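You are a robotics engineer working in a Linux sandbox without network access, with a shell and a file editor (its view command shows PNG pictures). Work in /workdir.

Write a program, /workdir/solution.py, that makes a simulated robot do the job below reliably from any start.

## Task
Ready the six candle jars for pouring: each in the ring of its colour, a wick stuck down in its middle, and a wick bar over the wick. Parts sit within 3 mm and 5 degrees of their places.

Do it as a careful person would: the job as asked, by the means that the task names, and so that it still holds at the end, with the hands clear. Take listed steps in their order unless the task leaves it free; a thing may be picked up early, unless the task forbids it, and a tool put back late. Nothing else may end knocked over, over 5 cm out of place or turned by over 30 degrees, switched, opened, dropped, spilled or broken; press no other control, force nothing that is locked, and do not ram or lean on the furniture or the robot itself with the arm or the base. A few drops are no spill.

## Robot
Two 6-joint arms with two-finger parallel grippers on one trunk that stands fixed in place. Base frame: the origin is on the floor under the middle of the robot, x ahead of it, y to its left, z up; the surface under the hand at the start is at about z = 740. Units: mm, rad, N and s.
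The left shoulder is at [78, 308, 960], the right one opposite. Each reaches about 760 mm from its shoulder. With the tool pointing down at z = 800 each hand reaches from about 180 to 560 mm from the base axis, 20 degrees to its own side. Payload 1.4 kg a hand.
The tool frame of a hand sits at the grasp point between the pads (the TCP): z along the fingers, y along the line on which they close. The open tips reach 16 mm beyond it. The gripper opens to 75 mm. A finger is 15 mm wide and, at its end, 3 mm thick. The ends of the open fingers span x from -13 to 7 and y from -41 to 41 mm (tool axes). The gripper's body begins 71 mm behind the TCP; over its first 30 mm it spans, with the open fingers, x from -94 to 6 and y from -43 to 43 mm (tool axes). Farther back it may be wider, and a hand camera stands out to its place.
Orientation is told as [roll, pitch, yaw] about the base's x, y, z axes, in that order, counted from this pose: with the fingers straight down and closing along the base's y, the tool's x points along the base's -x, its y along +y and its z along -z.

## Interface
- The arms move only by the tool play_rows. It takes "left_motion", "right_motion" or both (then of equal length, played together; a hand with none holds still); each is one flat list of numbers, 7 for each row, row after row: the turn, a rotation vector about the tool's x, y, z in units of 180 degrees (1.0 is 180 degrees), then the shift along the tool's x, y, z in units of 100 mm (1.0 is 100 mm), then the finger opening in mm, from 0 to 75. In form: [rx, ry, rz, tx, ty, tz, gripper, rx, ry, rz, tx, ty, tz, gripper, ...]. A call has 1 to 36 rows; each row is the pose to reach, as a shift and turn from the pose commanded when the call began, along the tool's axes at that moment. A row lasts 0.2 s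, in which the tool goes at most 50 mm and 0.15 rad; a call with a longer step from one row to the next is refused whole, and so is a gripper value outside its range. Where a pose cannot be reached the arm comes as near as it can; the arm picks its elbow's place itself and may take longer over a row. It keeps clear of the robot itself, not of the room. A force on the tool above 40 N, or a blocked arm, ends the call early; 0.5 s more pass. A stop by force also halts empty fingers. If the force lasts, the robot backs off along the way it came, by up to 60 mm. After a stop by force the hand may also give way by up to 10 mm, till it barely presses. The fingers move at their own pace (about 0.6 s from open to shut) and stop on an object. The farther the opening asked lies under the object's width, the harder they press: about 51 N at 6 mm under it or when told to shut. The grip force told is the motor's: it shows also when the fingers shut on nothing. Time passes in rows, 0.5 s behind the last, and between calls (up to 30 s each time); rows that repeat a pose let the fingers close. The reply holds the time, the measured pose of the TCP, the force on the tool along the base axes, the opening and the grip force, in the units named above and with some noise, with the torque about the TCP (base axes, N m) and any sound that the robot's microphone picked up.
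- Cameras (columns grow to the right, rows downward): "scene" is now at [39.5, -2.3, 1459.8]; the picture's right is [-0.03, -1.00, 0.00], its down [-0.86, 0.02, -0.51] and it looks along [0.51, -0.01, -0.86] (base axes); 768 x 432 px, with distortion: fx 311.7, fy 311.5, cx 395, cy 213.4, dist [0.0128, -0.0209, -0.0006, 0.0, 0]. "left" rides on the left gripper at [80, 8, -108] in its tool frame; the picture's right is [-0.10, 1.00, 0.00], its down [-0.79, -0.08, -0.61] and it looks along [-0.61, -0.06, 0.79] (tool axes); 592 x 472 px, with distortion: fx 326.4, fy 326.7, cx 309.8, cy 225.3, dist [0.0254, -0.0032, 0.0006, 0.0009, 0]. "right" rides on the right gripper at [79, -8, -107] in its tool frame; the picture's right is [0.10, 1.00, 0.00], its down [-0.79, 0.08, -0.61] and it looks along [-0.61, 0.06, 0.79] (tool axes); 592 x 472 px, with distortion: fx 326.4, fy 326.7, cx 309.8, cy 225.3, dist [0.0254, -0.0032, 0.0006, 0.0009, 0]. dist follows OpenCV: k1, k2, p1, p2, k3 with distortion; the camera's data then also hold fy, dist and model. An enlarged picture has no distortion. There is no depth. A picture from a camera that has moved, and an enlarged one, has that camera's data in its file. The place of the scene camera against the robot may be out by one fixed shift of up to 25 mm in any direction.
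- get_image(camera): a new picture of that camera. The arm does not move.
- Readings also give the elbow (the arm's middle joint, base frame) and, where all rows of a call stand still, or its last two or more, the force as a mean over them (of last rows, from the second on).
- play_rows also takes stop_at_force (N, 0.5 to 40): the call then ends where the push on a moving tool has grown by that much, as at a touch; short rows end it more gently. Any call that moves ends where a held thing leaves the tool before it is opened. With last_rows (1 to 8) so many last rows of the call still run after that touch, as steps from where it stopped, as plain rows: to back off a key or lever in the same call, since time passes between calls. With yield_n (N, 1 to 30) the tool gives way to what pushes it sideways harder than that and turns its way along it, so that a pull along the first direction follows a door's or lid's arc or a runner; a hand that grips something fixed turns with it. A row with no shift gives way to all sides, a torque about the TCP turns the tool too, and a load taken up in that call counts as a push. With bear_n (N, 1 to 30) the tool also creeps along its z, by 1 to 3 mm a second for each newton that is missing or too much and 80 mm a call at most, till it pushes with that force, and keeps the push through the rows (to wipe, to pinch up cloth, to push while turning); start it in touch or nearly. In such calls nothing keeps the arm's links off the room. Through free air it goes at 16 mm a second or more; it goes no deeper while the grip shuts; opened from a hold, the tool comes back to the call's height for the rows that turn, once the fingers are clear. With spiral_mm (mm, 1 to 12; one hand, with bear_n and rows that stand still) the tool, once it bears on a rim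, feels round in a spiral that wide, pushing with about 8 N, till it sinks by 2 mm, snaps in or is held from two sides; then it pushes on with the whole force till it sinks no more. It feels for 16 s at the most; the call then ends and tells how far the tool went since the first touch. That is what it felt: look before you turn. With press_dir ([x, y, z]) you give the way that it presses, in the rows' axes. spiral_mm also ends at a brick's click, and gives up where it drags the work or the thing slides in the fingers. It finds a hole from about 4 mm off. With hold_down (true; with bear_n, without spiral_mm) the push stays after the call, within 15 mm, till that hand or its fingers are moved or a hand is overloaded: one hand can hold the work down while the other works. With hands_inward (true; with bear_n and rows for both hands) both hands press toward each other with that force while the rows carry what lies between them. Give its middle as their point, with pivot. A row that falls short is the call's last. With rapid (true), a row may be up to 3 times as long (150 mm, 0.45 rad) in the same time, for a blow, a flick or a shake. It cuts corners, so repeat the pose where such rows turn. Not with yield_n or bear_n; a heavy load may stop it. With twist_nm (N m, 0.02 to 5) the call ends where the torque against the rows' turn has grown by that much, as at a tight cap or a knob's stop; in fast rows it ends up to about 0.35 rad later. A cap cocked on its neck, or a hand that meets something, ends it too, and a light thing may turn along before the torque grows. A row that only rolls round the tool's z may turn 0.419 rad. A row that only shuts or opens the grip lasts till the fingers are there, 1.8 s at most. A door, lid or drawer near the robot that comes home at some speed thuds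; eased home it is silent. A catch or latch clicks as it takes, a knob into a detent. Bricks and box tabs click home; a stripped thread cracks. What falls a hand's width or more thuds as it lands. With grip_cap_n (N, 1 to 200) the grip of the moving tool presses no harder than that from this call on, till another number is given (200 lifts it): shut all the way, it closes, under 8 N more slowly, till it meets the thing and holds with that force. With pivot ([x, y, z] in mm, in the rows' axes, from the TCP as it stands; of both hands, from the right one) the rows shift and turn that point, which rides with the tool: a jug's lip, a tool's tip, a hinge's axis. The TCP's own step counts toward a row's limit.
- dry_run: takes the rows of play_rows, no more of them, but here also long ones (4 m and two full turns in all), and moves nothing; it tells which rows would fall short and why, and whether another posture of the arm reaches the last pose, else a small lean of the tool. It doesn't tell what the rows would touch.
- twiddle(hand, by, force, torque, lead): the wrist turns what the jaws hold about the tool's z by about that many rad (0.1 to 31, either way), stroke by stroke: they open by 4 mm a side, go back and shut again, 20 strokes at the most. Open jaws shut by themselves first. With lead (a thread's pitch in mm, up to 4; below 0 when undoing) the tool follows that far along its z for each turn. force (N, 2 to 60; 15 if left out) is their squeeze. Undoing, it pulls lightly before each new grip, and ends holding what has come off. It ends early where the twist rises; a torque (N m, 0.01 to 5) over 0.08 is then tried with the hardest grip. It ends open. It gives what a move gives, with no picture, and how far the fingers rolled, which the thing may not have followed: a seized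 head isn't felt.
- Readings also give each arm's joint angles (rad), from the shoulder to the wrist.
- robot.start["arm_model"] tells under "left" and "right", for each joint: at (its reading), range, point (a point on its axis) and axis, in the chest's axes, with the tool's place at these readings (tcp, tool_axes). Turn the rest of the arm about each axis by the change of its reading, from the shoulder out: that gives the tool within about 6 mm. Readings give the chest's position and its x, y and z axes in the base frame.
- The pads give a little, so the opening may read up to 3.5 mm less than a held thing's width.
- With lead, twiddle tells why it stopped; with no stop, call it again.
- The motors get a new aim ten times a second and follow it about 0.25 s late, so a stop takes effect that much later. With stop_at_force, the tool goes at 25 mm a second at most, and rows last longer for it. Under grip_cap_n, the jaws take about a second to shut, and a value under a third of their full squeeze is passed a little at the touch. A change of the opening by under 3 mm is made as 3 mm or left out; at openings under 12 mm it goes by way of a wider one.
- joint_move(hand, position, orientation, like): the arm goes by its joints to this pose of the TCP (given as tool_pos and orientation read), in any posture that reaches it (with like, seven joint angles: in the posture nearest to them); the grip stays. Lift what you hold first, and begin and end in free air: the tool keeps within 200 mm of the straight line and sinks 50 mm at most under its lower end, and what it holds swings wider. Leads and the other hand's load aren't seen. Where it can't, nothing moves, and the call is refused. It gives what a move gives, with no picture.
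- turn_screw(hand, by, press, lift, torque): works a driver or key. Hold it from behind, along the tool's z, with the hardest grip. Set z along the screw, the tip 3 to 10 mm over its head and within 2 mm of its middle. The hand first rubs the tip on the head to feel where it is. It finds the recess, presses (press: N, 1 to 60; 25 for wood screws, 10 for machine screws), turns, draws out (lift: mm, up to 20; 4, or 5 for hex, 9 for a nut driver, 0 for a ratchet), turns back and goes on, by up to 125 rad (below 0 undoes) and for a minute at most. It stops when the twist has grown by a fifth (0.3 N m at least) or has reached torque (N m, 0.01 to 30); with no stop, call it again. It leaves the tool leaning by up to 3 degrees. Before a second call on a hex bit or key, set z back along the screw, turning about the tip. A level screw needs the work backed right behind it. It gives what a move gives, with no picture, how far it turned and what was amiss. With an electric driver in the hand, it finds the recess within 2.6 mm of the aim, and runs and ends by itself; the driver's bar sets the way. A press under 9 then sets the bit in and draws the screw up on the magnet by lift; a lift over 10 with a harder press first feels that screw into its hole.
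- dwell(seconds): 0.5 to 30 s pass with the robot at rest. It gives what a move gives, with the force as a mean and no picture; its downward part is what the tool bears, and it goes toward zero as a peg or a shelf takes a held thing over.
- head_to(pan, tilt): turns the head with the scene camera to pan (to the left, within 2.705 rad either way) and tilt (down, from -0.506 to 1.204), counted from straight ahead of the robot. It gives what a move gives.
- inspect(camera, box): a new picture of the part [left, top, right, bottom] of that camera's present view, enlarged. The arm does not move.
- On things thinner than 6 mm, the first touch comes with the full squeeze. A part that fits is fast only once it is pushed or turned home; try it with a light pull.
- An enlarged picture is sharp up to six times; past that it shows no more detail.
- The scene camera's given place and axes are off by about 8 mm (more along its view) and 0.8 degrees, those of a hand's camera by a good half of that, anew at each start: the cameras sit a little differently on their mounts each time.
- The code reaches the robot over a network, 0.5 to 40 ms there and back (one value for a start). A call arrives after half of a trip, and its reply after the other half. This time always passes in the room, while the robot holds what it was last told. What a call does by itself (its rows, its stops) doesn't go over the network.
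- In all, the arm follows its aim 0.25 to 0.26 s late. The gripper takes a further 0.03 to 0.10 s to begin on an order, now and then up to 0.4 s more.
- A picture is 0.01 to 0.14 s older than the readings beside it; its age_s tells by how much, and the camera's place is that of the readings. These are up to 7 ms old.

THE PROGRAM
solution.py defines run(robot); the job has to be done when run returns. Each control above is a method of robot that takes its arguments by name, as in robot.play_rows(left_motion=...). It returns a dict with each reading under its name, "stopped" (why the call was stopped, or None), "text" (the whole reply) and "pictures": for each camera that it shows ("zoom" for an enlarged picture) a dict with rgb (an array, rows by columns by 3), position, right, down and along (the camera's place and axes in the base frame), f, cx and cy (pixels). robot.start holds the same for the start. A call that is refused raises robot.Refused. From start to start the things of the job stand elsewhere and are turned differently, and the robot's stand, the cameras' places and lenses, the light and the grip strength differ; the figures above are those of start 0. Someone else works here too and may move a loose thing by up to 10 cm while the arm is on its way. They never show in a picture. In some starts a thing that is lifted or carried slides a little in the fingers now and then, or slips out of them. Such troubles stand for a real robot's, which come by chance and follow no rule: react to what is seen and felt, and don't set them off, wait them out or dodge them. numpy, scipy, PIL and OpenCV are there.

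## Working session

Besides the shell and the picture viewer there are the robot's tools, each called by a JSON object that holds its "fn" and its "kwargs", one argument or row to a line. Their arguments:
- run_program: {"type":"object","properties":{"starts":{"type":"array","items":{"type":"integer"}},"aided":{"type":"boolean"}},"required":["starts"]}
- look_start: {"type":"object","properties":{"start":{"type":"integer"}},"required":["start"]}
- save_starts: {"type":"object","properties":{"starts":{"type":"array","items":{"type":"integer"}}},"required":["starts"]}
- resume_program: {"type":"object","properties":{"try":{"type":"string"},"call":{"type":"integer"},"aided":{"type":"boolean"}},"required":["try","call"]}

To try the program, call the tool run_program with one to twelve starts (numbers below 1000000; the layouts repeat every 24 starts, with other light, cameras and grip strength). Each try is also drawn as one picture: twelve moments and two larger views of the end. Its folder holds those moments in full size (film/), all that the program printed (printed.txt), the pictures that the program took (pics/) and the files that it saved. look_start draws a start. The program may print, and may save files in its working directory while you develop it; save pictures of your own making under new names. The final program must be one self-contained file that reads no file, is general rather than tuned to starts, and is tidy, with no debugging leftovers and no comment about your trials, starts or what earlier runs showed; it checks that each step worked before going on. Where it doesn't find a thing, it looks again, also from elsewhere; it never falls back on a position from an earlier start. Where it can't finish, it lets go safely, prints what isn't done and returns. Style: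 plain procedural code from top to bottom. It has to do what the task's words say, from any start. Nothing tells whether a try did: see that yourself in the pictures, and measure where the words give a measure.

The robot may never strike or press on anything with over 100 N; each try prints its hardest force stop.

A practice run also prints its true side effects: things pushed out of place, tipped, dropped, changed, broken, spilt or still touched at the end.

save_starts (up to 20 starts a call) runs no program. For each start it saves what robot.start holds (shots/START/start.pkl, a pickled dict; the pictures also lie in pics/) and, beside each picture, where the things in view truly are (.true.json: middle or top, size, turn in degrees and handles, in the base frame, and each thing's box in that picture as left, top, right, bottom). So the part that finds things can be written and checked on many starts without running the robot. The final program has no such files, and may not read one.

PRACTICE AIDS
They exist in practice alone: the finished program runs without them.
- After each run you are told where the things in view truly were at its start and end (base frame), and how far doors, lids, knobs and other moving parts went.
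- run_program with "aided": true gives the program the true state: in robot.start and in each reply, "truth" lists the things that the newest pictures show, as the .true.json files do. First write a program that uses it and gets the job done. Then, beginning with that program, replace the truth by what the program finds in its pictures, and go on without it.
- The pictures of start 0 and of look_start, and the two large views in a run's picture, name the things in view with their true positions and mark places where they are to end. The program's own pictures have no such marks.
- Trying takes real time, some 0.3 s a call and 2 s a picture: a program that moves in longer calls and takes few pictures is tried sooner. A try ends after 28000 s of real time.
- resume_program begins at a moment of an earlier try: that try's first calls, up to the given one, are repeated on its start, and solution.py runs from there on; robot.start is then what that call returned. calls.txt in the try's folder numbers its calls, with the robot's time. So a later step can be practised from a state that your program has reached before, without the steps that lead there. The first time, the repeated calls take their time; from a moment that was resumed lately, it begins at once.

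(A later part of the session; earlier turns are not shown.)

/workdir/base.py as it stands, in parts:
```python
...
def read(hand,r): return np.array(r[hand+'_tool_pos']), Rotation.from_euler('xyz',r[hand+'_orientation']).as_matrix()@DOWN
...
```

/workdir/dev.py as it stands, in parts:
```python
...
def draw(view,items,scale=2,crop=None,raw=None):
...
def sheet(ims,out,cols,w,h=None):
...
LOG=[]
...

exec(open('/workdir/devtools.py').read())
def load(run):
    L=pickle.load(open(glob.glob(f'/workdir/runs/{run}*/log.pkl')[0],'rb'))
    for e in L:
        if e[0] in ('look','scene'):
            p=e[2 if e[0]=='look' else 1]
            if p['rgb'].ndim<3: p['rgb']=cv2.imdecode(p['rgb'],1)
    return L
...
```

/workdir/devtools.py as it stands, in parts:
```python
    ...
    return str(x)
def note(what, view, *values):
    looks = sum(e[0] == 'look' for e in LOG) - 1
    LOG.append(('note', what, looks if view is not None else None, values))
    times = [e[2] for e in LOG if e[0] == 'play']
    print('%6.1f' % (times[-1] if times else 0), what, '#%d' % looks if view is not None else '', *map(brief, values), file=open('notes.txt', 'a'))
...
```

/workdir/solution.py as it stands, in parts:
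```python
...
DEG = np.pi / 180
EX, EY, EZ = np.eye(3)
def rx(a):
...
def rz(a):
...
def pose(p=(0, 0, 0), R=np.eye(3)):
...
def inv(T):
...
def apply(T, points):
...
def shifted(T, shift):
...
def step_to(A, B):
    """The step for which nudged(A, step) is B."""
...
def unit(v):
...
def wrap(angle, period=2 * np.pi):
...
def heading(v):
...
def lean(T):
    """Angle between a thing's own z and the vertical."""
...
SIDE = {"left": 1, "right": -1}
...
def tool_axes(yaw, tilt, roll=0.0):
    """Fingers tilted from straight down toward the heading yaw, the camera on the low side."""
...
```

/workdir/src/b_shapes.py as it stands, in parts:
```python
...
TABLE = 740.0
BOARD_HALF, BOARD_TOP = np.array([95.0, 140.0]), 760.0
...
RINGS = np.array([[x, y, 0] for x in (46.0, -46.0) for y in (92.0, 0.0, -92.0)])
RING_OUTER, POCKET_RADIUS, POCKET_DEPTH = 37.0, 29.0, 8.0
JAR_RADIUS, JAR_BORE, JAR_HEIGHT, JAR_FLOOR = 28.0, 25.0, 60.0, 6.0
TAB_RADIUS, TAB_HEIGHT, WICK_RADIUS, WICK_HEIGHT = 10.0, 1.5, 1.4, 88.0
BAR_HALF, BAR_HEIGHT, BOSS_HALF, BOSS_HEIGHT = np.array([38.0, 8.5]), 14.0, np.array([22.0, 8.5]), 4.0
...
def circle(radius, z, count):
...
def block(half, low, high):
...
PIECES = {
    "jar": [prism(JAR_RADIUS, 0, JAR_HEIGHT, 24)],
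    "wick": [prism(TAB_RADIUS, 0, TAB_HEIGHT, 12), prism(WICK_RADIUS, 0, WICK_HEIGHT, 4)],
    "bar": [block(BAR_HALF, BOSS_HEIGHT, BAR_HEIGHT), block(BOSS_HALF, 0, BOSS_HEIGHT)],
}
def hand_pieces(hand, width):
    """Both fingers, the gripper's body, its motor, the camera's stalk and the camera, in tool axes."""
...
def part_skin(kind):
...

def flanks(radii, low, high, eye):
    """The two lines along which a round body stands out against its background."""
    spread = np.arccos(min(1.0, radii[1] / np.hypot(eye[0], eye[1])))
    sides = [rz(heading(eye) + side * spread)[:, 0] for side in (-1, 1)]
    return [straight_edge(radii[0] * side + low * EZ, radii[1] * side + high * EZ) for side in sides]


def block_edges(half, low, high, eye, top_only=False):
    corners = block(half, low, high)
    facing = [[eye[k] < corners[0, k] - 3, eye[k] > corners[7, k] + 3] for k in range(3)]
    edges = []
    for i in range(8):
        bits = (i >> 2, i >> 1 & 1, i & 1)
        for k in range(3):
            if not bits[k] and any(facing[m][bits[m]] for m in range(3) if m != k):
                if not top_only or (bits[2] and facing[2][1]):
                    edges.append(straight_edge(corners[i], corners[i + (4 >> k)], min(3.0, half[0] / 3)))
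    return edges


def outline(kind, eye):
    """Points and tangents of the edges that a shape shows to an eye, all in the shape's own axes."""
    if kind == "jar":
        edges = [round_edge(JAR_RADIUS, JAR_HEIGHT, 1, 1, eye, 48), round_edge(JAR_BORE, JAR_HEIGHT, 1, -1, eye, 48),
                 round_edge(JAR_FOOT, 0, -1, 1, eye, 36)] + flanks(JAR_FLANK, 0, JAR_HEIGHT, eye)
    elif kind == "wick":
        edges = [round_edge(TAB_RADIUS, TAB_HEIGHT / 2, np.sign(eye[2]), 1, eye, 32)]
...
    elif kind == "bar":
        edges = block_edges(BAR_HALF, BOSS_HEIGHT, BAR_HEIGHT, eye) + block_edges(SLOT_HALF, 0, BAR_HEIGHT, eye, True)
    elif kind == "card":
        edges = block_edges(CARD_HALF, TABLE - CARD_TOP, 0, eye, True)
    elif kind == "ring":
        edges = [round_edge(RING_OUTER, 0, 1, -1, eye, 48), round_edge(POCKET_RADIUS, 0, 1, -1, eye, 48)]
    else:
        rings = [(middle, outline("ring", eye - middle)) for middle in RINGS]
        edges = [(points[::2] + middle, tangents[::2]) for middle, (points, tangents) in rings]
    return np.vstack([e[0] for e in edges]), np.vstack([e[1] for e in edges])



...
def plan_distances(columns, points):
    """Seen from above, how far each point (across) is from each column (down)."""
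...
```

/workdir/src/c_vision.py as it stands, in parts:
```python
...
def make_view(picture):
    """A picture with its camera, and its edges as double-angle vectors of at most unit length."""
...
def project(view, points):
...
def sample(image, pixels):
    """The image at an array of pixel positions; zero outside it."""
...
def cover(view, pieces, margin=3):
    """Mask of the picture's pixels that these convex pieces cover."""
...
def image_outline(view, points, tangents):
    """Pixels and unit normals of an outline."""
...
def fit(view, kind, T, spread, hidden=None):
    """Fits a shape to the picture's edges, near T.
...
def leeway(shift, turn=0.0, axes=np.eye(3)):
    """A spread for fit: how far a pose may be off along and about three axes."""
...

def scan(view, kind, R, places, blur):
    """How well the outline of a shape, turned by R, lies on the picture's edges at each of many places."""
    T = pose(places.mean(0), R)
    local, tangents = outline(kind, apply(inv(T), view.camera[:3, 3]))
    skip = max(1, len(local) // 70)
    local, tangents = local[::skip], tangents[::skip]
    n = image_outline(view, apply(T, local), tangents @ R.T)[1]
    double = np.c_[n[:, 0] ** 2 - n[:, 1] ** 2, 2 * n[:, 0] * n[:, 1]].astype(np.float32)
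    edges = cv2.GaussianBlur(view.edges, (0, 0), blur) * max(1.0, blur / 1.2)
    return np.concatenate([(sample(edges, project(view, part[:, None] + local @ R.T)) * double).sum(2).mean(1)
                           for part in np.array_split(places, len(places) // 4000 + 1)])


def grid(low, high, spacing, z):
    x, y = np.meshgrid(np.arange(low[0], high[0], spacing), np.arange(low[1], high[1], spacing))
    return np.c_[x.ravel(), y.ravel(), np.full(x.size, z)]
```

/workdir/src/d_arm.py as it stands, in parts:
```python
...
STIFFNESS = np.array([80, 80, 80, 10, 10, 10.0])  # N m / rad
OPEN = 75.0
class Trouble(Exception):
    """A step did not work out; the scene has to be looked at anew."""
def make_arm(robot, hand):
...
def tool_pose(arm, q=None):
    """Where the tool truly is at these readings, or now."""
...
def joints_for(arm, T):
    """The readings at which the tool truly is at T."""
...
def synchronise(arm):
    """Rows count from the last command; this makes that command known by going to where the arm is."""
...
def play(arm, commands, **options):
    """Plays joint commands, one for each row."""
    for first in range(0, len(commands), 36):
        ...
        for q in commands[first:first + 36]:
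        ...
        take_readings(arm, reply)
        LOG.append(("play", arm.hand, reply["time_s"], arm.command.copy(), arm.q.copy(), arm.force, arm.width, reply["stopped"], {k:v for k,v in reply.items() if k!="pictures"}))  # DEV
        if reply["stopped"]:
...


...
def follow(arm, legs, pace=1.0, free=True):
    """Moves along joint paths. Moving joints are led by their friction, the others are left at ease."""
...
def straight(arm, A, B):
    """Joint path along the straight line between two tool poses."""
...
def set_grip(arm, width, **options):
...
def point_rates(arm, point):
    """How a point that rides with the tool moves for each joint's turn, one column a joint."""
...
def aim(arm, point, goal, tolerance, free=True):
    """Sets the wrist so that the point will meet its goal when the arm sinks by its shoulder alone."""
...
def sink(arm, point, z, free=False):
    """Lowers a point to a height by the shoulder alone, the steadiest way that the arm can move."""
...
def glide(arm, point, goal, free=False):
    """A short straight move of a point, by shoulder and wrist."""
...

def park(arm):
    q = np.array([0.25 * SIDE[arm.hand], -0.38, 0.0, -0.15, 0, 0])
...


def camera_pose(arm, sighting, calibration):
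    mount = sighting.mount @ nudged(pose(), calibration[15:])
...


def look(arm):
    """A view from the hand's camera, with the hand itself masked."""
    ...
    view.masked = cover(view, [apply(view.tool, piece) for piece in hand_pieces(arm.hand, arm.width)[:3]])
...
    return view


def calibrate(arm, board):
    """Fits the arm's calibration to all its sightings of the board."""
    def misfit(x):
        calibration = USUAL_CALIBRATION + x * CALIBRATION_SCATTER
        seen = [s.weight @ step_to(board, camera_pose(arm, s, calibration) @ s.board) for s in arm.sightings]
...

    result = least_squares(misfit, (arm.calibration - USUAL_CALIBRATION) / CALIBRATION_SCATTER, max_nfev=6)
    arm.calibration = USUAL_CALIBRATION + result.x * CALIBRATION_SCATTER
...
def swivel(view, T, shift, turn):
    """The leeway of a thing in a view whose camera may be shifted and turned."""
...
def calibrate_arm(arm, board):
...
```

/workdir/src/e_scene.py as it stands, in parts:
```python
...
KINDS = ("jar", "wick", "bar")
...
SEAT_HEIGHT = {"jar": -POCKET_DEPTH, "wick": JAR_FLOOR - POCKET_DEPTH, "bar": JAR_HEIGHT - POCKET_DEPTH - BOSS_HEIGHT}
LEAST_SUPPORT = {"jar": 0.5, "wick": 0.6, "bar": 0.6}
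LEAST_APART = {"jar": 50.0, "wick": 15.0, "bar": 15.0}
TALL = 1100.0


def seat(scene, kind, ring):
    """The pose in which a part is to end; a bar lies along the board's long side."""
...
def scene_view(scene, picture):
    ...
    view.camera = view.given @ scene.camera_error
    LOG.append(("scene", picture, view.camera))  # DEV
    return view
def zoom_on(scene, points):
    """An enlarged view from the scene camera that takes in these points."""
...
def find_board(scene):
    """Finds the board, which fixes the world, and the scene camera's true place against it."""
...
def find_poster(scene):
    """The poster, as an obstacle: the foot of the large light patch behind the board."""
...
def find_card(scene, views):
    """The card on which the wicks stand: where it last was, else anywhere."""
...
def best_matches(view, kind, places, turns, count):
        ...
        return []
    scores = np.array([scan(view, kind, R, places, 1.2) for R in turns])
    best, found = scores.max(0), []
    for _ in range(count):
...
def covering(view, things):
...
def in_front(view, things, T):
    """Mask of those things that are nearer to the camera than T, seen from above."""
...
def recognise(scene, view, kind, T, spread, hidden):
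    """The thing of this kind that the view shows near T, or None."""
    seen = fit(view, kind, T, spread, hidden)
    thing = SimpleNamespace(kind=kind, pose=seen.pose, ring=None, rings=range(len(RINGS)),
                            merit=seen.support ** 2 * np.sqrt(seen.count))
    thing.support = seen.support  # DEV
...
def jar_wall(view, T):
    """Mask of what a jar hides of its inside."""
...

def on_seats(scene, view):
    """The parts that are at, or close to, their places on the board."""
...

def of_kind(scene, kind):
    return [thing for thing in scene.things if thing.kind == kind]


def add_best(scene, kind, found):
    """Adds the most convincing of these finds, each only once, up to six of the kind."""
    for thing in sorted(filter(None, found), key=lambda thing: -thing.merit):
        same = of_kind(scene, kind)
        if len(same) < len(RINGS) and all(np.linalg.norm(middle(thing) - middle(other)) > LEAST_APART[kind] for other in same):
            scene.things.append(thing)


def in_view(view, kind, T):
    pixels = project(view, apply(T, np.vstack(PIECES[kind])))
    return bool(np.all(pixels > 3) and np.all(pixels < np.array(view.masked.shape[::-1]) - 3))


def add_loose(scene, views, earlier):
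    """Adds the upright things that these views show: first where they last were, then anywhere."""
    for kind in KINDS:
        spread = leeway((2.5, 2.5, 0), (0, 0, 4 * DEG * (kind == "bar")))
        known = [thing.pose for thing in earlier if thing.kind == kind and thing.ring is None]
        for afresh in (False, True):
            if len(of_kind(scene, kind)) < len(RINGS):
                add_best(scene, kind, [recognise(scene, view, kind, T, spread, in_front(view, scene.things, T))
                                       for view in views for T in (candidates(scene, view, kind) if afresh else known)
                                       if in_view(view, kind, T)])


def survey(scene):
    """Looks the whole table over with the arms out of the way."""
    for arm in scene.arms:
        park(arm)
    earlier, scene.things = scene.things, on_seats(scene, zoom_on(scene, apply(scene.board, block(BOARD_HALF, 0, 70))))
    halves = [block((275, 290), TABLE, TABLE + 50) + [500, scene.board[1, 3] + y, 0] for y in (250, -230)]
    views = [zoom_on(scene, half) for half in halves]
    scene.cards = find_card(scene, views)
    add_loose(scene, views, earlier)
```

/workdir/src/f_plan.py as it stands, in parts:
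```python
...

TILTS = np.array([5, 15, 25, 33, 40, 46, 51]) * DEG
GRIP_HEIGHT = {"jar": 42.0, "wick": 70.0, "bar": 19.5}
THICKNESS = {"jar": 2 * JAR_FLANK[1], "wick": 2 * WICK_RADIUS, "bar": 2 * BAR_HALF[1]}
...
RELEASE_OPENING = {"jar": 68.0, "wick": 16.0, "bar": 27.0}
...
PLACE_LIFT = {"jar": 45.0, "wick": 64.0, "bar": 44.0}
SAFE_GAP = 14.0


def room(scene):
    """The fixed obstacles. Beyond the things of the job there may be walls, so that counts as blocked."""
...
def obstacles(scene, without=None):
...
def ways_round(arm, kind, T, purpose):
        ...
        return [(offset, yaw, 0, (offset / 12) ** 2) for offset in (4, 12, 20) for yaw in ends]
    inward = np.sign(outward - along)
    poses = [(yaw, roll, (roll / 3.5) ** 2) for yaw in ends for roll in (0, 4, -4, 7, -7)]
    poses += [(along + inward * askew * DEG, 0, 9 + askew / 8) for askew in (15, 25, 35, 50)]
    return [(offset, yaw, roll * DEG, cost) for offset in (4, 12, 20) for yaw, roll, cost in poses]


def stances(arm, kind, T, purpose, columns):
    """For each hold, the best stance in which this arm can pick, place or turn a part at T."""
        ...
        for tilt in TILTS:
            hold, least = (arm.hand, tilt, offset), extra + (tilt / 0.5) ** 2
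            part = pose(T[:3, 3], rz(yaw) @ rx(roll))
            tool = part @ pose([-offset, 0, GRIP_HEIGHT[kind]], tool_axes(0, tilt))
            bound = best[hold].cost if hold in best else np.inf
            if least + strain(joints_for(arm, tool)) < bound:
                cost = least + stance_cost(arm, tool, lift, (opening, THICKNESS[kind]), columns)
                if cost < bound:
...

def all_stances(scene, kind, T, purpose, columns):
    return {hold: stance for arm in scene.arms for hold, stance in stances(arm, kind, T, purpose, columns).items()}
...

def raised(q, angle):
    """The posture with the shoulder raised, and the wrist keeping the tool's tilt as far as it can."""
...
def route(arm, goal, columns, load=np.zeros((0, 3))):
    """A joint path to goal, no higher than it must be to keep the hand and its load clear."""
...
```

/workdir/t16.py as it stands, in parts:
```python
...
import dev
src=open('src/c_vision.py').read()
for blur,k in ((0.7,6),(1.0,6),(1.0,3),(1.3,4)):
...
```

```bash
cd /workdir && python3 - <<'E'
p='src/b_shapes.py'; s=open(p).read()
s=s.replace('''        edges += flanks((WICK_RADIUS, WICK_RADIUS), 10, WICK_HEIGHT, eye)
''','''        edges += flanks((WICK_RADIUS, WICK_RADIUS), 10, WICK_HEIGHT - 2, eye) + [wick_tip(eye)]
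    elif kind == "wick end":
        edges = flanks((WICK_RADIUS, WICK_RADIUS), WICK_HEIGHT - 22, WICK_HEIGHT - 2, eye, 1.5) + [wick_tip(eye)]
''')
s=s.replace("def flanks(radii, low, high, eye):","def flanks(radii, low, high, eye, spacing=3.0):").replace("radii[1] * side + high * EZ) for side in sides]","radii[1] * side + high * EZ, spacing) for side in sides]")
s=s.replace('''def block_edges(''','''def wick_tip(eye):
    """The rounded upper end of a wick."""
    centre = (WICK_HEIGHT - WICK_RADIUS) * EZ
    across = unit(np.cross(EZ, eye))
    up = unit(np.cross(eye - centre, across))
    a = np.linspace(-0.5, 0.5, 5)[:, None]
    return centre + WICK_RADIUS * (np.cos(a) * up + np.sin(a) * across), np.cos(a) * across - np.sin(a) * up


def block_edges(''')
open(p,'w').write(s)

p='src/c_vision.py'; s=open(p).read()
a=s.index("def scan("); b=s.index("def grid(")
s=s[:a]+'''def scan(view, kind, turns, places):
    """How well a shape's outline lies on the picture's edges, for each of many turns (down) and places (across)."""
    edges, scores = cv2.GaussianBlur(view.edges, (0, 0), 1.2), np.zeros((len(turns), len(places)))
    size = 0.3 * (view.camera[2, 3] - TABLE)
    tiles = np.floor(places[:, 0] / size) * 1000 + np.floor(places[:, 1] / size)
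    for tile in np.unique(tiles):
        part = places[tiles == tile]
        for k, R in enumerate(turns):
            T = pose(part.mean(0), R)
            local, tangents = outline(kind, apply(inv(T), view.camera[:3, 3]))
            skip = max(1, len(local) // 50)
            arms = local[::skip] @ R.T
            n = image_outline(view, arms + T[:3, 3], tangents[::skip] @ R.T)[1]
            double = np.c_[n[:, 0] ** 2 - n[:, 1] ** 2, 2 * n[:, 0] * n[:, 1]].ravel() / len(n)
            found = sample(edges, project(view, part[:, None] + arms))
            scores[k, tiles == tile] = found.reshape(len(part), -1) @ double
    return scores


'''+s[b:]
open(p,'w').write(s)

p='src/e_scene.py'; s=open(p).read()
s=s.replace("    scores = np.array([scan(view, kind, R, places, 1.2) for R in turns])\n","    scores = scan(view, kind, turns, places)\n")
s=s.replace('''    thing = SimpleNamespace(kind=kind, pose=seen.pose, ring=None, rings=range(len(RINGS)),
                            merit''','''    thing = SimpleNamespace(kind=kind, pose=seen.pose, ring=None, good=None, rings=range(len(RINGS)),
                            merit''')
a=s.index("def on_seats"); b=s.index("def add_best")
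s=s[:a]+'''def of_kind(scene, kind):
    return [thing for thing in scene.things if thing.kind == kind]


def seated(scene, kind, ring):
    return next((thing for thing in of_kind(scene, kind) if thing.ring == ring), None)


def see_seat(scene, view, kind, ring, hidden=0):
    """The pose in which a view shows a part at or near its seat, or None."""
    shape, T = kind, seat(scene, kind, ring)
    jar, bar = seated(scene, "jar", ring), seated(scene, "bar", ring)
    hidden = hidden | in_front(view, scene.things, T)
    if kind == "jar":
        hidden |= covering(view, [bar] if bar else []) | pocket_edge(view, T)
    elif kind == "wick" and bar:
        shape = "wick end"
    elif kind == "wick":
        hidden |= jar_wall(view, jar.pose if jar else seat(scene, "jar", ring))
    shift, turn = SEAT_LEEWAY[kind]
    seen = fit(view, shape, T, leeway(shift, np.array(turn) * DEG), hidden)
    note("seat", view, shape, T, seen.pose, seen.support, seen.count, ring)  # DEV
    return seen.pose if seen.support >= LEAST_SUPPORT[kind] else None


def misfit(kind, T, goal):
    """How far a part is from its goal, as a share of what the job allows."""
    step = step_to(goal, T)
    turn = wrap(heading(T[:3, 0]) - heading(goal[:3, 0]), np.pi) if kind == "bar" else 0.0
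    return max(np.linalg.norm(step[:3]) / SHIFT_ALLOWED, np.hypot(lean(T), turn) / TURN_ALLOWED)


def review_seats(scene, view):
    """Puts in doubt those seated parts that the view does not show in their places."""
    for thing in scene.things:
        if thing.good:
            seen = see_seat(scene, view, thing.kind, thing.ring)
            if seen is None or misfit(thing.kind, seen, thing.pose) > 1:
                thing.good = None


'''+s[b:]
s=s.replace('''def of_kind(scene, kind):
    return [thing for thing in scene.things if thing.kind == kind]


def seated''','''def pocket_edge(view, T):
    """Mask of where the board hides the foot of a seated jar."""
    mouth = cover(view, [apply(T, circle(POCKET_RADIUS, POCKET_DEPTH, 24))], 0)
    return cover(view, [apply(T, circle(POCKET_RADIUS, 0, 24))], 2) & (1 - mouth)


def of_kind(scene, kind):
    return [thing for thing in scene.things if thing.kind == kind]


def seated''')
s=s.replace('''TALL = 1100.0
''','''SEAT_LEEWAY = {"jar": ((2, 2, 1.5), (1, 1, 0)), "wick": ((2, 2, 0.5), (0.5, 0.5, 0)), "bar": ((2, 2, 1.5), (2, 2, 5))}
SHIFT_ALLOWED, TURN_ALLOWED = 3.0, 5 * DEG
TALL = 1100.0
''')
a=s.index("def survey(scene)")
s=s[:a]+'''def survey(scene):
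    """Looks the whole table over with the scene camera; the arms are parked."""
    earlier, scene.things = scene.things, [thing for thing in scene.things if thing.ring is not None]
    if scene.things:
        review_seats(scene, zoom_on(scene, apply(scene.board, block(BOARD_HALF, 0, 85))))
    halves = [block((275, 290), TABLE, TABLE + 50) + [500, scene.board[1, 3] + y, 0] for y in (250, -230)]
    views = [zoom_on(scene, half) for half in halves]
    scene.cards = find_card(scene, views)
    add_loose(scene, views, earlier)


'''
s=s.replace('''    LOG.append(("scene", picture, view.camera))  # DEV''','''    log_view(view, ("scene", pack(picture), view.camera))  # DEV''')
open(p,'w').write(s)

p='src/d_arm.py'; s=open(p).read()
s=s.replace('''    LOG.append(("look", arm.hand, picture, vars(view.sighting).copy(), view.camera, view.tool, arm.width, reply.get('truth')))  # DEV''','''    log_view(view, ("look", arm.hand, pack(picture), vars(view.sighting).copy(), view.camera, view.tool, arm.width, reply.get('truth')))  # DEV''')
s=s.replace('''{k:v for k,v in reply.items() if k!="pictures"}))  # DEV''','''{k:v for k,v in reply.items() if k in ("text","truth")}))  # DEV''')
a=s.index("def park(arm)"); b=s.index("def camera_pose")
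s=s[:a]+'''def parked(arm):
    """The posture in which an arm is clear of the table and out of the scene camera's view."""
    return np.array([0.25 * SIDE[arm.hand], -0.38, 0.0, -0.15, 0, 0])


'''+s[b:]
s=s.replace("            calibrate(arm, board)\n    park(arm)","            calibrate(arm, board)\n    follow(arm, [[parked(arm)]])")
s=s.replace('''    def misfit(x):
        calibration''','''    def residuals(x):
        calibration''').replace("least_squares(misfit,","least_squares(residuals,")
open(p,'w').write(s)

p='devtools.py'; s=open(p).read()
a=s.index("def note(")
s=s[:a]+'''VIEWS = []
def pack(picture):
    p = dict(picture); p['rgb'] = cv2.imencode('.jpg', np.asarray(p['rgb']), [cv2.IMWRITE_JPEG_QUALITY, 96, cv2.IMWRITE_JPEG_SAMPLING_FACTOR, cv2.IMWRITE_JPEG_SAMPLING_FACTOR_444])[1]
    return p
def log_view(view, entry):
    view.number = len(VIEWS); VIEWS.append(0); LOG.append(entry)
NOTES_FILE = 'notes.txt'
def note(what, view, *values):
    number = getattr(view, 'number', None)
    LOG.append(('note', what, number, values))
    now = next((e[2] for e in reversed(LOG) if e[0] == 'play'), 0)
    print('%6.1f' % now, what, '#%d' % number if number is not None else '', *map(brief, values), file=open(NOTES_FILE, 'a'))
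def save_log():
    pickle.dump(LOG, open('log.pkl', 'wb'))
'''
open(p,'w').write(s)

p='dev.py'; s=open(p).read()
a=s.index("def load(run)")
s=s[:a]+'''NOTES_FILE='/dev/null'
def load(run):
    return pickle.load(open(glob.glob(f'/workdir/runs/{run}*/log.pkl' if not os.path.exists(f'/workdir/runs/{run}') else f'/workdir/runs/{run}/log.pkl')[0],'rb'))
def unpack(p):
    return dict(p,rgb=cv2.imdecode(p['rgb'],1))
def views_of(L): return [e for e in L if e[0] in ('look','scene')]
def get_view(e):
    if e[0]=='scene':
        p=unpack(e[1]); v=make_view(p); v.camera=e[2]
    else:
        p=unpack(e[2]); v=make_view(p); v.camera,v.tool=e[4],e[5]; v.masked=cover(v,[apply(v.tool,x) for x in hand_pieces(e[1],e[6])[:3]])
    v.raw=p['rgb']; return v
def pictures(L,ids,crop=None,scale=2,marks=True):
    V=views_of(L); ims=[]
    for i in ids:
        v=get_view(V[i]); items=[(e[3][0],e[3][2]) for e in L if e[0]=='note' and e[2]==i and len(e[3])>2 and e[3][2] is not None]
        if not marks: v.masked[:]=0; items=[]
        im=draw(v,items,scale,crop,raw=v.raw); ims.append((im[::-1,::-1] if V[i][0]=='look' else im,str(i)))
    return ims
def show(run,ids,cols=3,w=520,h=None,crop=None,out='v/a.png',**k):
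    sheet(pictures(load(run),ids,crop,**k),out,cols,w,h)
'''
open(p,'w').write(s)

p='src/f_plan.py'; s=open(p).read()
s=s.replace("[5, 15, 25, 33, 40, 46, 51]","[5, 15, 25, 33, 40, 46, 51, 56, 62]")
s=s.replace('''    inward = np.sign(outward - along)
    poses = [(yaw, roll, (roll / 3.5) ** 2) for yaw in ends for roll in (0, 4, -4, 7, -7)]
    poses += [(along + inward * askew * DEG, 0, 9 + askew / 8) for askew in (15, 25, 35, 50)]
    return [(offset, yaw, roll * DEG, cost) for offset in (4, 12, 20) for yaw, roll, cost in poses]
''','''    return [(offset, yaw, np.copysign(roll, wrap(outward - yaw)) * DEG, (roll / 3.5) ** 2)
            for offset in (4, 12, 20) for yaw in ends for roll in (0, 4, 7, 10, 12, 14)]
''')
s=s.replace("def stances(arm, kind, T, purpose, columns):","def stances(arm, kind, T, purpose, columns, setbacks):")
s=s.replace('''            hold, least = (arm.hand, tilt, offset), extra + (tilt / 0.5) ** 2
            part = pose(T[:3, 3], rz(yaw) @ rx(roll))
            tool = part @ pose([-offset, 0, GRIP_HEIGHT[kind]], tool_axes(0, tilt))
''','''            part = pose(T[:3, 3], rz(yaw) @ rx(roll))
            tool = part @ pose([-offset, 0, GRIP_HEIGHT[kind]], tool_axes(0, tilt))
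            tried = sum(np.abs(tool - other)[:3, 3].max() < 12 and np.abs(tool - other)[:3, :3].max() < 0.2 for other in setbacks)
            hold, least = (arm.hand, tilt, offset), extra + (tilt / 0.5) ** 2 + 6 * tried
''')
a=s.index("def all_stances"); b=s.index("def raised")
s=s[:a]+'''def all_stances(scene, kind, T, purpose, without):
    columns = np.array(obstacles(scene, without))
    return {hold: stance for arm in scene.arms
            for hold, stance in stances(arm, kind, T, purpose, columns, scene.setbacks).items()}


def cheapest(options):
    return min(filter(None, options), key=lambda option: option.cost, default=None)


def carry(thing, picks, places, ring=None, extra=0.0):
    """The best way to take a thing from one of these stances to another with the same hold."""
    return cheapest(SimpleNamespace(thing=thing, pick=picks[hold], place=places[hold], ring=ring,
                                    cost=picks[hold].cost + places[hold].cost + extra) for hold in picks if hold in places)


def free_spots(scene, thing):
    """Places on the bare table, with room around them, that both arms reach well."""
    places = grid((270, -200), (440, 201), 20.0, TABLE)
    gaps = plan_distances(obstacles(scene, thing), places).min(0)
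    order = np.argsort(np.linalg.norm(places[:, :2] - [350, 0], axis=1) - 3 * np.minimum(gaps, 80))
    spots = []
    for place in places[order][gaps[order] > 45]:
        if all(np.linalg.norm(place - other) > 70 for other in spots):
            spots.append(place)
    return [pose(place) for place in spots[:4]]


def carry_by_stages(scene, thing, picks, places):
    """The first half of a carry that sets the thing down on the way, to take it anew."""
    options = []
    for spot in free_spots(scene, thing):
        there = all_stances(scene, thing.kind, spot, "pick", thing)
        onward = carry(thing, there, places)
        options.append(onward and carry(thing, picks, there, extra=onward.cost + DETOUR[thing.kind]))
    return cheapest(options)


def pinch_round(scene, thing):
    """Fingers that close askew on a bar turn it their way; that brings one that lies crosswise within reach."""
    stance = cheapest(all_stances(scene, "bar", thing.pose, "turn", thing).values())
    return stance and SimpleNamespace(thing=thing, pick=stance, place=None, ring=None, cost=stance.cost + 40)


def next_move(scene, kind):
    """The best move toward seating one more part of this kind, the far row first; None if there is none."""
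    below = KINDS[:KINDS.index(kind)]
    rings = [ring for ring in range(len(RINGS)) if not is_done(scene, kind, ring) and all(is_done(scene, k, ring) for k in below)]
    things = [thing for thing in of_kind(scene, kind) if not thing.good] if rings else []
    picks = [all_stances(scene, kind, thing.pose, "pick", thing) for thing in things]
    options = []
    for ring in sorted(rings, key=lambda ring: -RINGS[ring, 0]):
        there = seated(scene, kind, ring)
        places = all_stances(scene, kind, seat(scene, kind, ring), "place", there)
        suited = [(thing, stances) for thing, stances in zip(things, picks)
                  if thing is there or (not there and thing.ring is None and ring in thing.rings)]
        move = cheapest(carry(thing, stances, places, ring) for thing, stances in suited)
        if places and (move is None or move.cost > 30):
            nearest = sorted((pair for pair in suited if pair[1]), key=lambda pair: cheapest(pair[1].values()).cost)[:1]
            move = cheapest([move] + [carry_by_stages(scene, thing, stances, places) for thing, stances in nearest])
        if places and kind == "bar" and (move is None or move.cost > 60):
            move = cheapest([move] + [pinch_round(scene, thing) for thing, _ in suited if thing.ring is None])
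        if move and not any(np.linalg.norm(other[:2, 3] - seat(scene, kind, ring)[:2, 3]) < 30 for other in scene.setbacks[-2:]):
            return move
        options.append(move)
    return cheapest(options)


'''+s[b:]
s=s.replace("SAFE_GAP = 14.0\n",'DETOUR = {"jar": 15.0, "wick": 60.0, "bar": 15.0}\nSAFE_GAP = 14.0\n')
s=s.replace('''def room(scene):''','''def is_done(scene, kind, ring):
    return any(thing.ring == ring and thing.good for thing in of_kind(scene, kind))


def room(scene):''')
open(p,'w').write(s)
E
cat > src/g_hands.py <<'E'
# ---------------------------------------------------------------- picking up and setting down
# While a part is held, arm.hold is its pose in the tool's axes.

TCP = np.zeros(3)
PRESS = 10.0


def travel(scene, arm, goal, load=None):
    """Takes the hand, with the thing that it holds, to a posture in free air."""
    points = apply(arm.hold, part_skin(load.kind)) if load else np.zeros((0, 3))
    follow(arm, [[q] for q in route(arm, goal, np.array(obstacles(scene, load)), points)])


def park(scene, arm):
    if np.abs(arm.q - parked(arm)).max() > 0.1:
        travel(scene, arm, parked(arm))
        synchronise(arm)


def slide(arm, tool, pace=0.5, free=True):
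    follow(arm, [straight(arm, tool_pose(arm), tool)], pace, free)


def rise(arm, height):
    slide(arm, shifted(tool_pose(arm), height * EZ), free=False)


def held_pose(arm):
    return tool_pose(arm) @ arm.hold


def holds(arm, kind):
    return THICKNESS[kind] - 4.5 < arm.width < THICKNESS[kind] + 3 and arm.width > 0.8


def check_grip(arm, kind):
    if not holds(arm, kind):
        raise Trouble("the fingers do not hold the %s" % kind)


def hover_over(scene, stance):
    """Takes the open hand to a stance's height above it, and gives the view from there."""
    stance.arm.grip = stance.opening
    travel(scene, stance.arm, joints_for(stance.arm, shifted(stance.tool, stance.lift * EZ)))
    return look(stance.arm)


def reach_for(scene, thing, stance):
    """Brings the open fingers round a thing, and moves the stance to where the thing is found."""
    arm, kind = stance.arm, thing.kind
    view = hover_over(scene, stance)
    if thing.ring is None:
        spread = leeway((3, 3, 0.7), (0, 0, 3 * DEG * (kind == "bar")))
        seen = recognise(scene, view, kind, thing.pose, spread, in_front(view, scene.things, thing.pose))
        note("pick", view, kind, thing.pose, seen and seen.pose, seen and seen.support)  # DEV
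        if seen is None:
            raise Trouble("the %s is not where it was" % kind)
        change, thing.pose = seen.pose @ inv(thing.pose), seen.pose
        stance.tool, stance.part = change @ stance.tool, change @ stance.part
    slide(arm, shifted(stance.tool, 7 * EZ))
    aim(arm, TCP, stance.tool[:3, 3], 1.0)
    sink(arm, TCP, stance.tool[2, 3])
    miss = tool_pose(arm)[:3, 3] - stance.tool[:3, 3]
    note("reached", None, miss)  # DEV
    if miss[2] > 3:
        sink(arm, TCP, stance.tool[2, 3])
    if tool_pose(arm)[2, 3] > stance.tool[2, 3] + 5:
        raise Trouble("the fingers do not get down to the %s" % kind)


def pick_up(scene, thing, stance):
    arm = stance.arm
    reach_for(scene, thing, stance)
    set_grip(arm, 0)
    check_grip(arm, thing.kind)
    offset = apply(inv(tool_pose(arm)), stance.part[:3, 3])
    note("grip", None, thing.kind, offset, arm.width)  # DEV
    arm.hold, thing.ring = pose(offset * [1, 0, 1], (inv(stance.tool) @ stance.part)[:3, :3]), None
    rise(arm, stance.lift)
    check_grip(arm, thing.kind)


def pinch(scene, thing, stance):
    """Closes the fingers on a bar and opens them again, which turns it their way."""
    reach_for(scene, thing, stance)
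    set_grip(stance.arm, 0)
    note("pinch", None, stance.arm.width)  # DEV
    thing.pose = stance.part
    let_go(stance.arm, stance.arm.width + 15, stance.lift)


def let_go(arm, opening, lift):
    set_grip(arm, min(opening, OPEN))
    arm.hold = None
    rise(arm, lift)


def see_load(arm, kind):
    """Takes a picture and corrects the hold by it; the part may have slid and swung between the pads."""
    check_grip(arm, kind)
    view = look(arm)
    swing = np.r_[np.cross(view.tool[:3, 1], view.tool[:3, :3] @ arm.hold[:3, 3]), view.tool[:3, 1]]
    fits = []
    for slip in (1.0, 4.0):
        spread = np.c_[leeway((slip, 1.2, slip), (0.7 * DEG, 0, 0.7 * DEG), view.tool[:3, :3]), swing * 1.2 * slip * DEG]
        fits.append(fit(view, kind, view.tool @ arm.hold, spread))
        note("held", view, kind, view.tool @ arm.hold, fits[-1].pose, fits[-1].support, fits[-1].count)  # DEV
    seen = fits[1] if fits[1].support > fits[0].support + 0.07 else fits[0]
    if seen.support < 0.45:
        raise Trouble("the %s is not seen in the hand" % kind)
    arm.hold = inv(view.tool) @ seen.pose
    view.masked |= cover(view, [apply(seen.pose, piece) for piece in PIECES[kind]])
    return view


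def see_ring(scene, view, ring):
    """Where the hand's camera finds the seat for a jar."""
    hidden = covering(view, [thing for thing in scene.things if thing.ring is not None])
    seen = fit(view, "board", scene.board, swivel(view, scene.board, 0.8, 0.2 * DEG), hidden)
    note("board", view, "board", scene.board, seen.pose, seen.support, seen.count)  # DEV
    return pose(apply(seen.pose if seen.support > 0.6 else scene.board, RINGS[ring] - POCKET_DEPTH * EZ))


def see_goal(scene, view, kind, ring):
    """Where the hand's camera finds the seat for a part: in the ring, or in or on the jar that stands there."""
    if kind == "jar":
        return see_ring(scene, view, ring)
    jar = see_seat(scene, view, "jar", ring)
    if jar is None:
        raise Trouble("the jar is not seen in its ring")
    centre = apply(jar, JAR_HEIGHT * EZ) + (SEAT_HEIGHT[kind] - SEAT_HEIGHT["jar"] - JAR_HEIGHT) * EZ
    return pose(centre, seat(scene, kind, ring)[:3, :3])


def bring(arm, stance, place, pace=0.5):
    """Takes the held part straight to a place, turned as planned."""
    slide(arm, pose(place, stance.part[:3, :3]) @ inv(arm.hold), pace)


def carry_over(scene, thing, stance, aside=0.0):
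    part = shifted(stance.part, stance.lift * EZ + aside * stance.part[:3, 1])
    travel(scene, stance.arm, joints_for(stance.arm, part @ inv(stance.arm.hold)), thing)


def lower(arm, goal, depth, tolerance):
    """Lowers the held part's foot through goal and on by depth, and gives how far above goal it ends."""
    foot = arm.hold[:3, 3]
    miss = aim(arm, foot, goal, tolerance)
    note("aimed", None, miss, held_pose(arm)[:3, 3] - goal)  # DEV
    sink(arm, foot, goal[2] - depth)
    note("sunk", None, held_pose(arm)[:3, 3] - goal, lean(held_pose(arm)) / DEG)  # DEV
    return held_pose(arm)[2, 3] - goal[2]


def set_down(scene, thing, stance):
    """Sets the held thing down on the table or the card."""
    arm = stance.arm
    carry_over(scene, thing, stance)
    bring(arm, stance, stance.part[:3, 3] + 8 * EZ)
    lower(arm, stance.part[:3, 3], 1.5, 2.0)
    thing.pose = stance.part
    let_go(arm, RELEASE_OPENING[thing.kind], stance.lift)


def place_jar(scene, stance, ring):
    arm = stance.arm
    goal = see_goal(scene, see_load(arm, "jar"), "jar", ring)[:3, 3]
    for _ in range(3):
        bring(arm, stance, goal + (POCKET_DEPTH + 8) * EZ)
        goal = see_goal(scene, see_load(arm, "jar"), "jar", ring)[:3, 3]
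        lower(arm, goal + (POCKET_DEPTH - 2) * EZ, 2.0, 0.7)
        glide(arm, arm.hold[:3, 3], goal - 1.5 * EZ)
        note("down", None, held_pose(arm)[:3, 3] - goal, lean(held_pose(arm)) / DEG)  # DEV
        if held_pose(arm)[2, 3] < goal[2] + POCKET_DEPTH / 2:
            return
    raise Trouble("the jar does not go into its ring")


def press(arm, point, force):
    """Pushes straight down through a point that rests on something, then eases off."""
    rest = arm.q + arm.bias
    pushing = rest + point_rates(arm, point).T @ (-force * EZ) / 1000 / STIFFNESS
    play(arm, list(np.linspace(arm.command, pushing, 7)[1:]) + [pushing] * 5)
    felt = arm.force[2]
    note("press", None, held_pose(arm)[:3, 3], arm.force)  # DEV
    play(arm, list(np.linspace(pushing, rest + 0.15 * (pushing - rest), 5)[1:]))
    note("eased", None, held_pose(arm)[:3, 3], arm.force)  # DEV
    return felt


def place_wick(scene, stance, ring):
    arm = stance.arm
    goal = see_goal(scene, see_load(arm, "wick"), "wick", ring)[:3, 3]
    bring(arm, stance, goal + 8 * EZ)
    lower(arm, goal, 2.5, 0.6)
    if press(arm, arm.hold[:3, 3], PRESS) < PRESS / 2:
        raise Trouble("the wick was not pressed down")


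def place_bar(scene, stance, ring):
    arm = stance.arm
    view = see_load(arm, "bar")
    goal, wick = see_goal(scene, view, "bar", ring)[:3, 3], see_seat(scene, view, "wick", ring)
    if wick is None:
        seated(scene, "wick", ring).good = None
        raise Trouble("the wick is not seen in its jar")
    tip = apply(wick, WICK_HEIGHT * EZ)
    slot = BAR_HEIGHT / 2 * (stance.part[:3, 2] * [1, 1, 0])
    bring(arm, stance, tip - slot + 7 * EZ)
    lower(arm, tip - slot / 2, 5.0, 0.7)
    bring(arm, stance, goal - slot + 10 * EZ, 0.25)
    if held_pose(arm)[2, 3] > goal[2] + 20:
        raise Trouble("the bar does not go over the wick")
    goal = see_goal(scene, see_load(arm, "bar"), "bar", ring)[:3, 3]
    lower(arm, goal - slot / 3 + 3 * EZ, 3.0, 0.6)


def check_seat(scene, view, thing):
    """Settles by a view from the hand whether a part sits well, sits amiss, or is not at its seat at all."""
    seen = see_seat(scene, view, thing.kind, thing.ring)
    if seen is None:
        scene.things.remove(thing)
        raise Trouble("the %s is not seen at its place" % thing.kind)
    thing.pose = seen
    off = misfit(thing.kind, seen, see_goal(scene, view, thing.kind, thing.ring))
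    note("CHECK", None, thing.kind, thing.ring, off)  # DEV
    thing.good = off < 0.85


def place(scene, thing, stance, ring):
    """Seats the held thing and looks whether it sits well."""
    arm, kind = stance.arm, thing.kind
    carry_over(scene, thing, stance, np.copysign(20.0, stance.part[0, 0] - stance.part[0, 1]) * (kind == "bar"))
    {"jar": place_jar, "wick": place_wick, "bar": place_bar}[kind](scene, stance, ring)
    thing.pose, thing.ring, thing.good = seat(scene, kind, ring), ring, None
    let_go(arm, stance.opening, stance.lift)
    check_seat(scene, look(arm), thing)


E
cat > src/h_job.py <<'E'
# ---------------------------------------------------------------- the job

MOST_MOVES = 60


def set_up(robot):
    """Gets the arms out of the way, finds the board, and calibrates both arms against it."""
    scene = SimpleNamespace(robot=robot, arms=[make_arm(robot, hand) for hand in SIDE], things=[], cards=[], setbacks=[])
    for arm in scene.arms:
        synchronise(arm)
        follow(arm, [[parked(arm)]])
    find_board(scene)
    scene.poster = find_poster(scene)
    for arm in scene.arms:
        calibrate_arm(arm, scene.board)
    return scene


def back_off(scene, move):
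    """After a setback: puts what the hand still holds back where it was, or else just clears away."""
    arm, thing = move.pick.arm, move.thing
    try:
        if arm.hold is not None and holds(arm, thing.kind):
            rise(arm, max(5.0, BOARD_TOP + WICK_HEIGHT + 8 - held_pose(arm)[2, 3]))
            set_down(scene, thing, move.pick)
            return
    except Trouble as trouble:
        print("While putting the %s back: %s." % (thing.kind, trouble))
    let_go(arm, arm.width + 14, 45.0)


def make_move(scene, move):
    note("MOVE", None, move.thing.kind, move.thing.pose, move.ring, move.pick.arm.hand, move.cost, move.pick.tool, move.place and move.place.tool)  # DEV
    stance = move.pick
    try:
        if move.place is None:
            pinch(scene, move.thing, stance)
            return
        pick_up(scene, move.thing, stance)
        stance = move.place
        if move.ring is None:
            set_down(scene, move.thing, stance)
        else:
            place(scene, move.thing, stance, move.ring)
    except Trouble as trouble:
        print("Setback: %s." % trouble)
        note("SETBACK", None, trouble)  # DEV
        scene.setbacks.append(stance.tool)
        back_off(scene, move)


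def look_at_seat(scene, thing):
    """Checks a seated part that is in doubt with a hand's camera."""
    stance = cheapest(all_stances(scene, thing.kind, thing.pose, "place", thing).values())
    note("DOUBT", None, thing.kind, thing.ring)  # DEV
    if stance is None:
        thing.good = True
        return
    try:
        check_seat(scene, hover_over(scene, stance), thing)
    except Trouble as trouble:
        print("Setback: %s." % trouble)
        note("SETBACK", None, trouble)  # DEV
        scene.setbacks.append(stance.tool)
    park(scene, stance.arm)


def undone(scene):
    return [(kind, ring) for kind in KINDS for ring in range(len(RINGS)) if not is_done(scene, kind, ring)]


def work(scene):
    for _ in range(MOST_MOVES):
        for arm in scene.arms:
            park(scene, arm)
        survey(scene)
        note("SURVEY", None, [sum(t.ring is None for t in of_kind(scene, k)) for k in KINDS], "%.0f s" % time.process_time())  # DEV
        LOG.append(("things", pickle.dumps([scene.things, scene.board, scene.cards, scene.poster, [a.calibration for a in scene.arms]])))  # DEV
        for thing in [thing for thing in scene.things if thing.ring is not None and thing.good is None]:
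            look_at_seat(scene, thing)
        if not undone(scene):
            return
        move = next(filter(None, (next_move(scene, kind) for kind in KINDS)), None)
        if move is None:
            return
        make_move(scene, move)


def run(robot):
    scene = set_up(robot)
    work(scene)
    for kind, ring in undone(scene):
        print("Not done: the %s of ring %d." % (kind, ring + 1))
E
cat > devrun.py <<'E'
plain_run = run
def run(robot):
    cv2.setNumThreads(1)
    try:
        plain_run(robot)
    except Exception:
        import traceback; print(traceback.format_exc())
    save_log()
E
sed -i 's/bar = 20.0//' src/g_hands.py; grep -n "copysign(20" src/g_hands.py; python3 build.py; python3 -m pyflakes solution.py 2>&1 | head
```

```text
233:    carry_over(scene, thing, stance, np.copysign(20.0, stance.part[0, 0] - stance.part[0, 1]) * (kind == "bar"))
1578 lines
python3.13: No module named pyflakes
```

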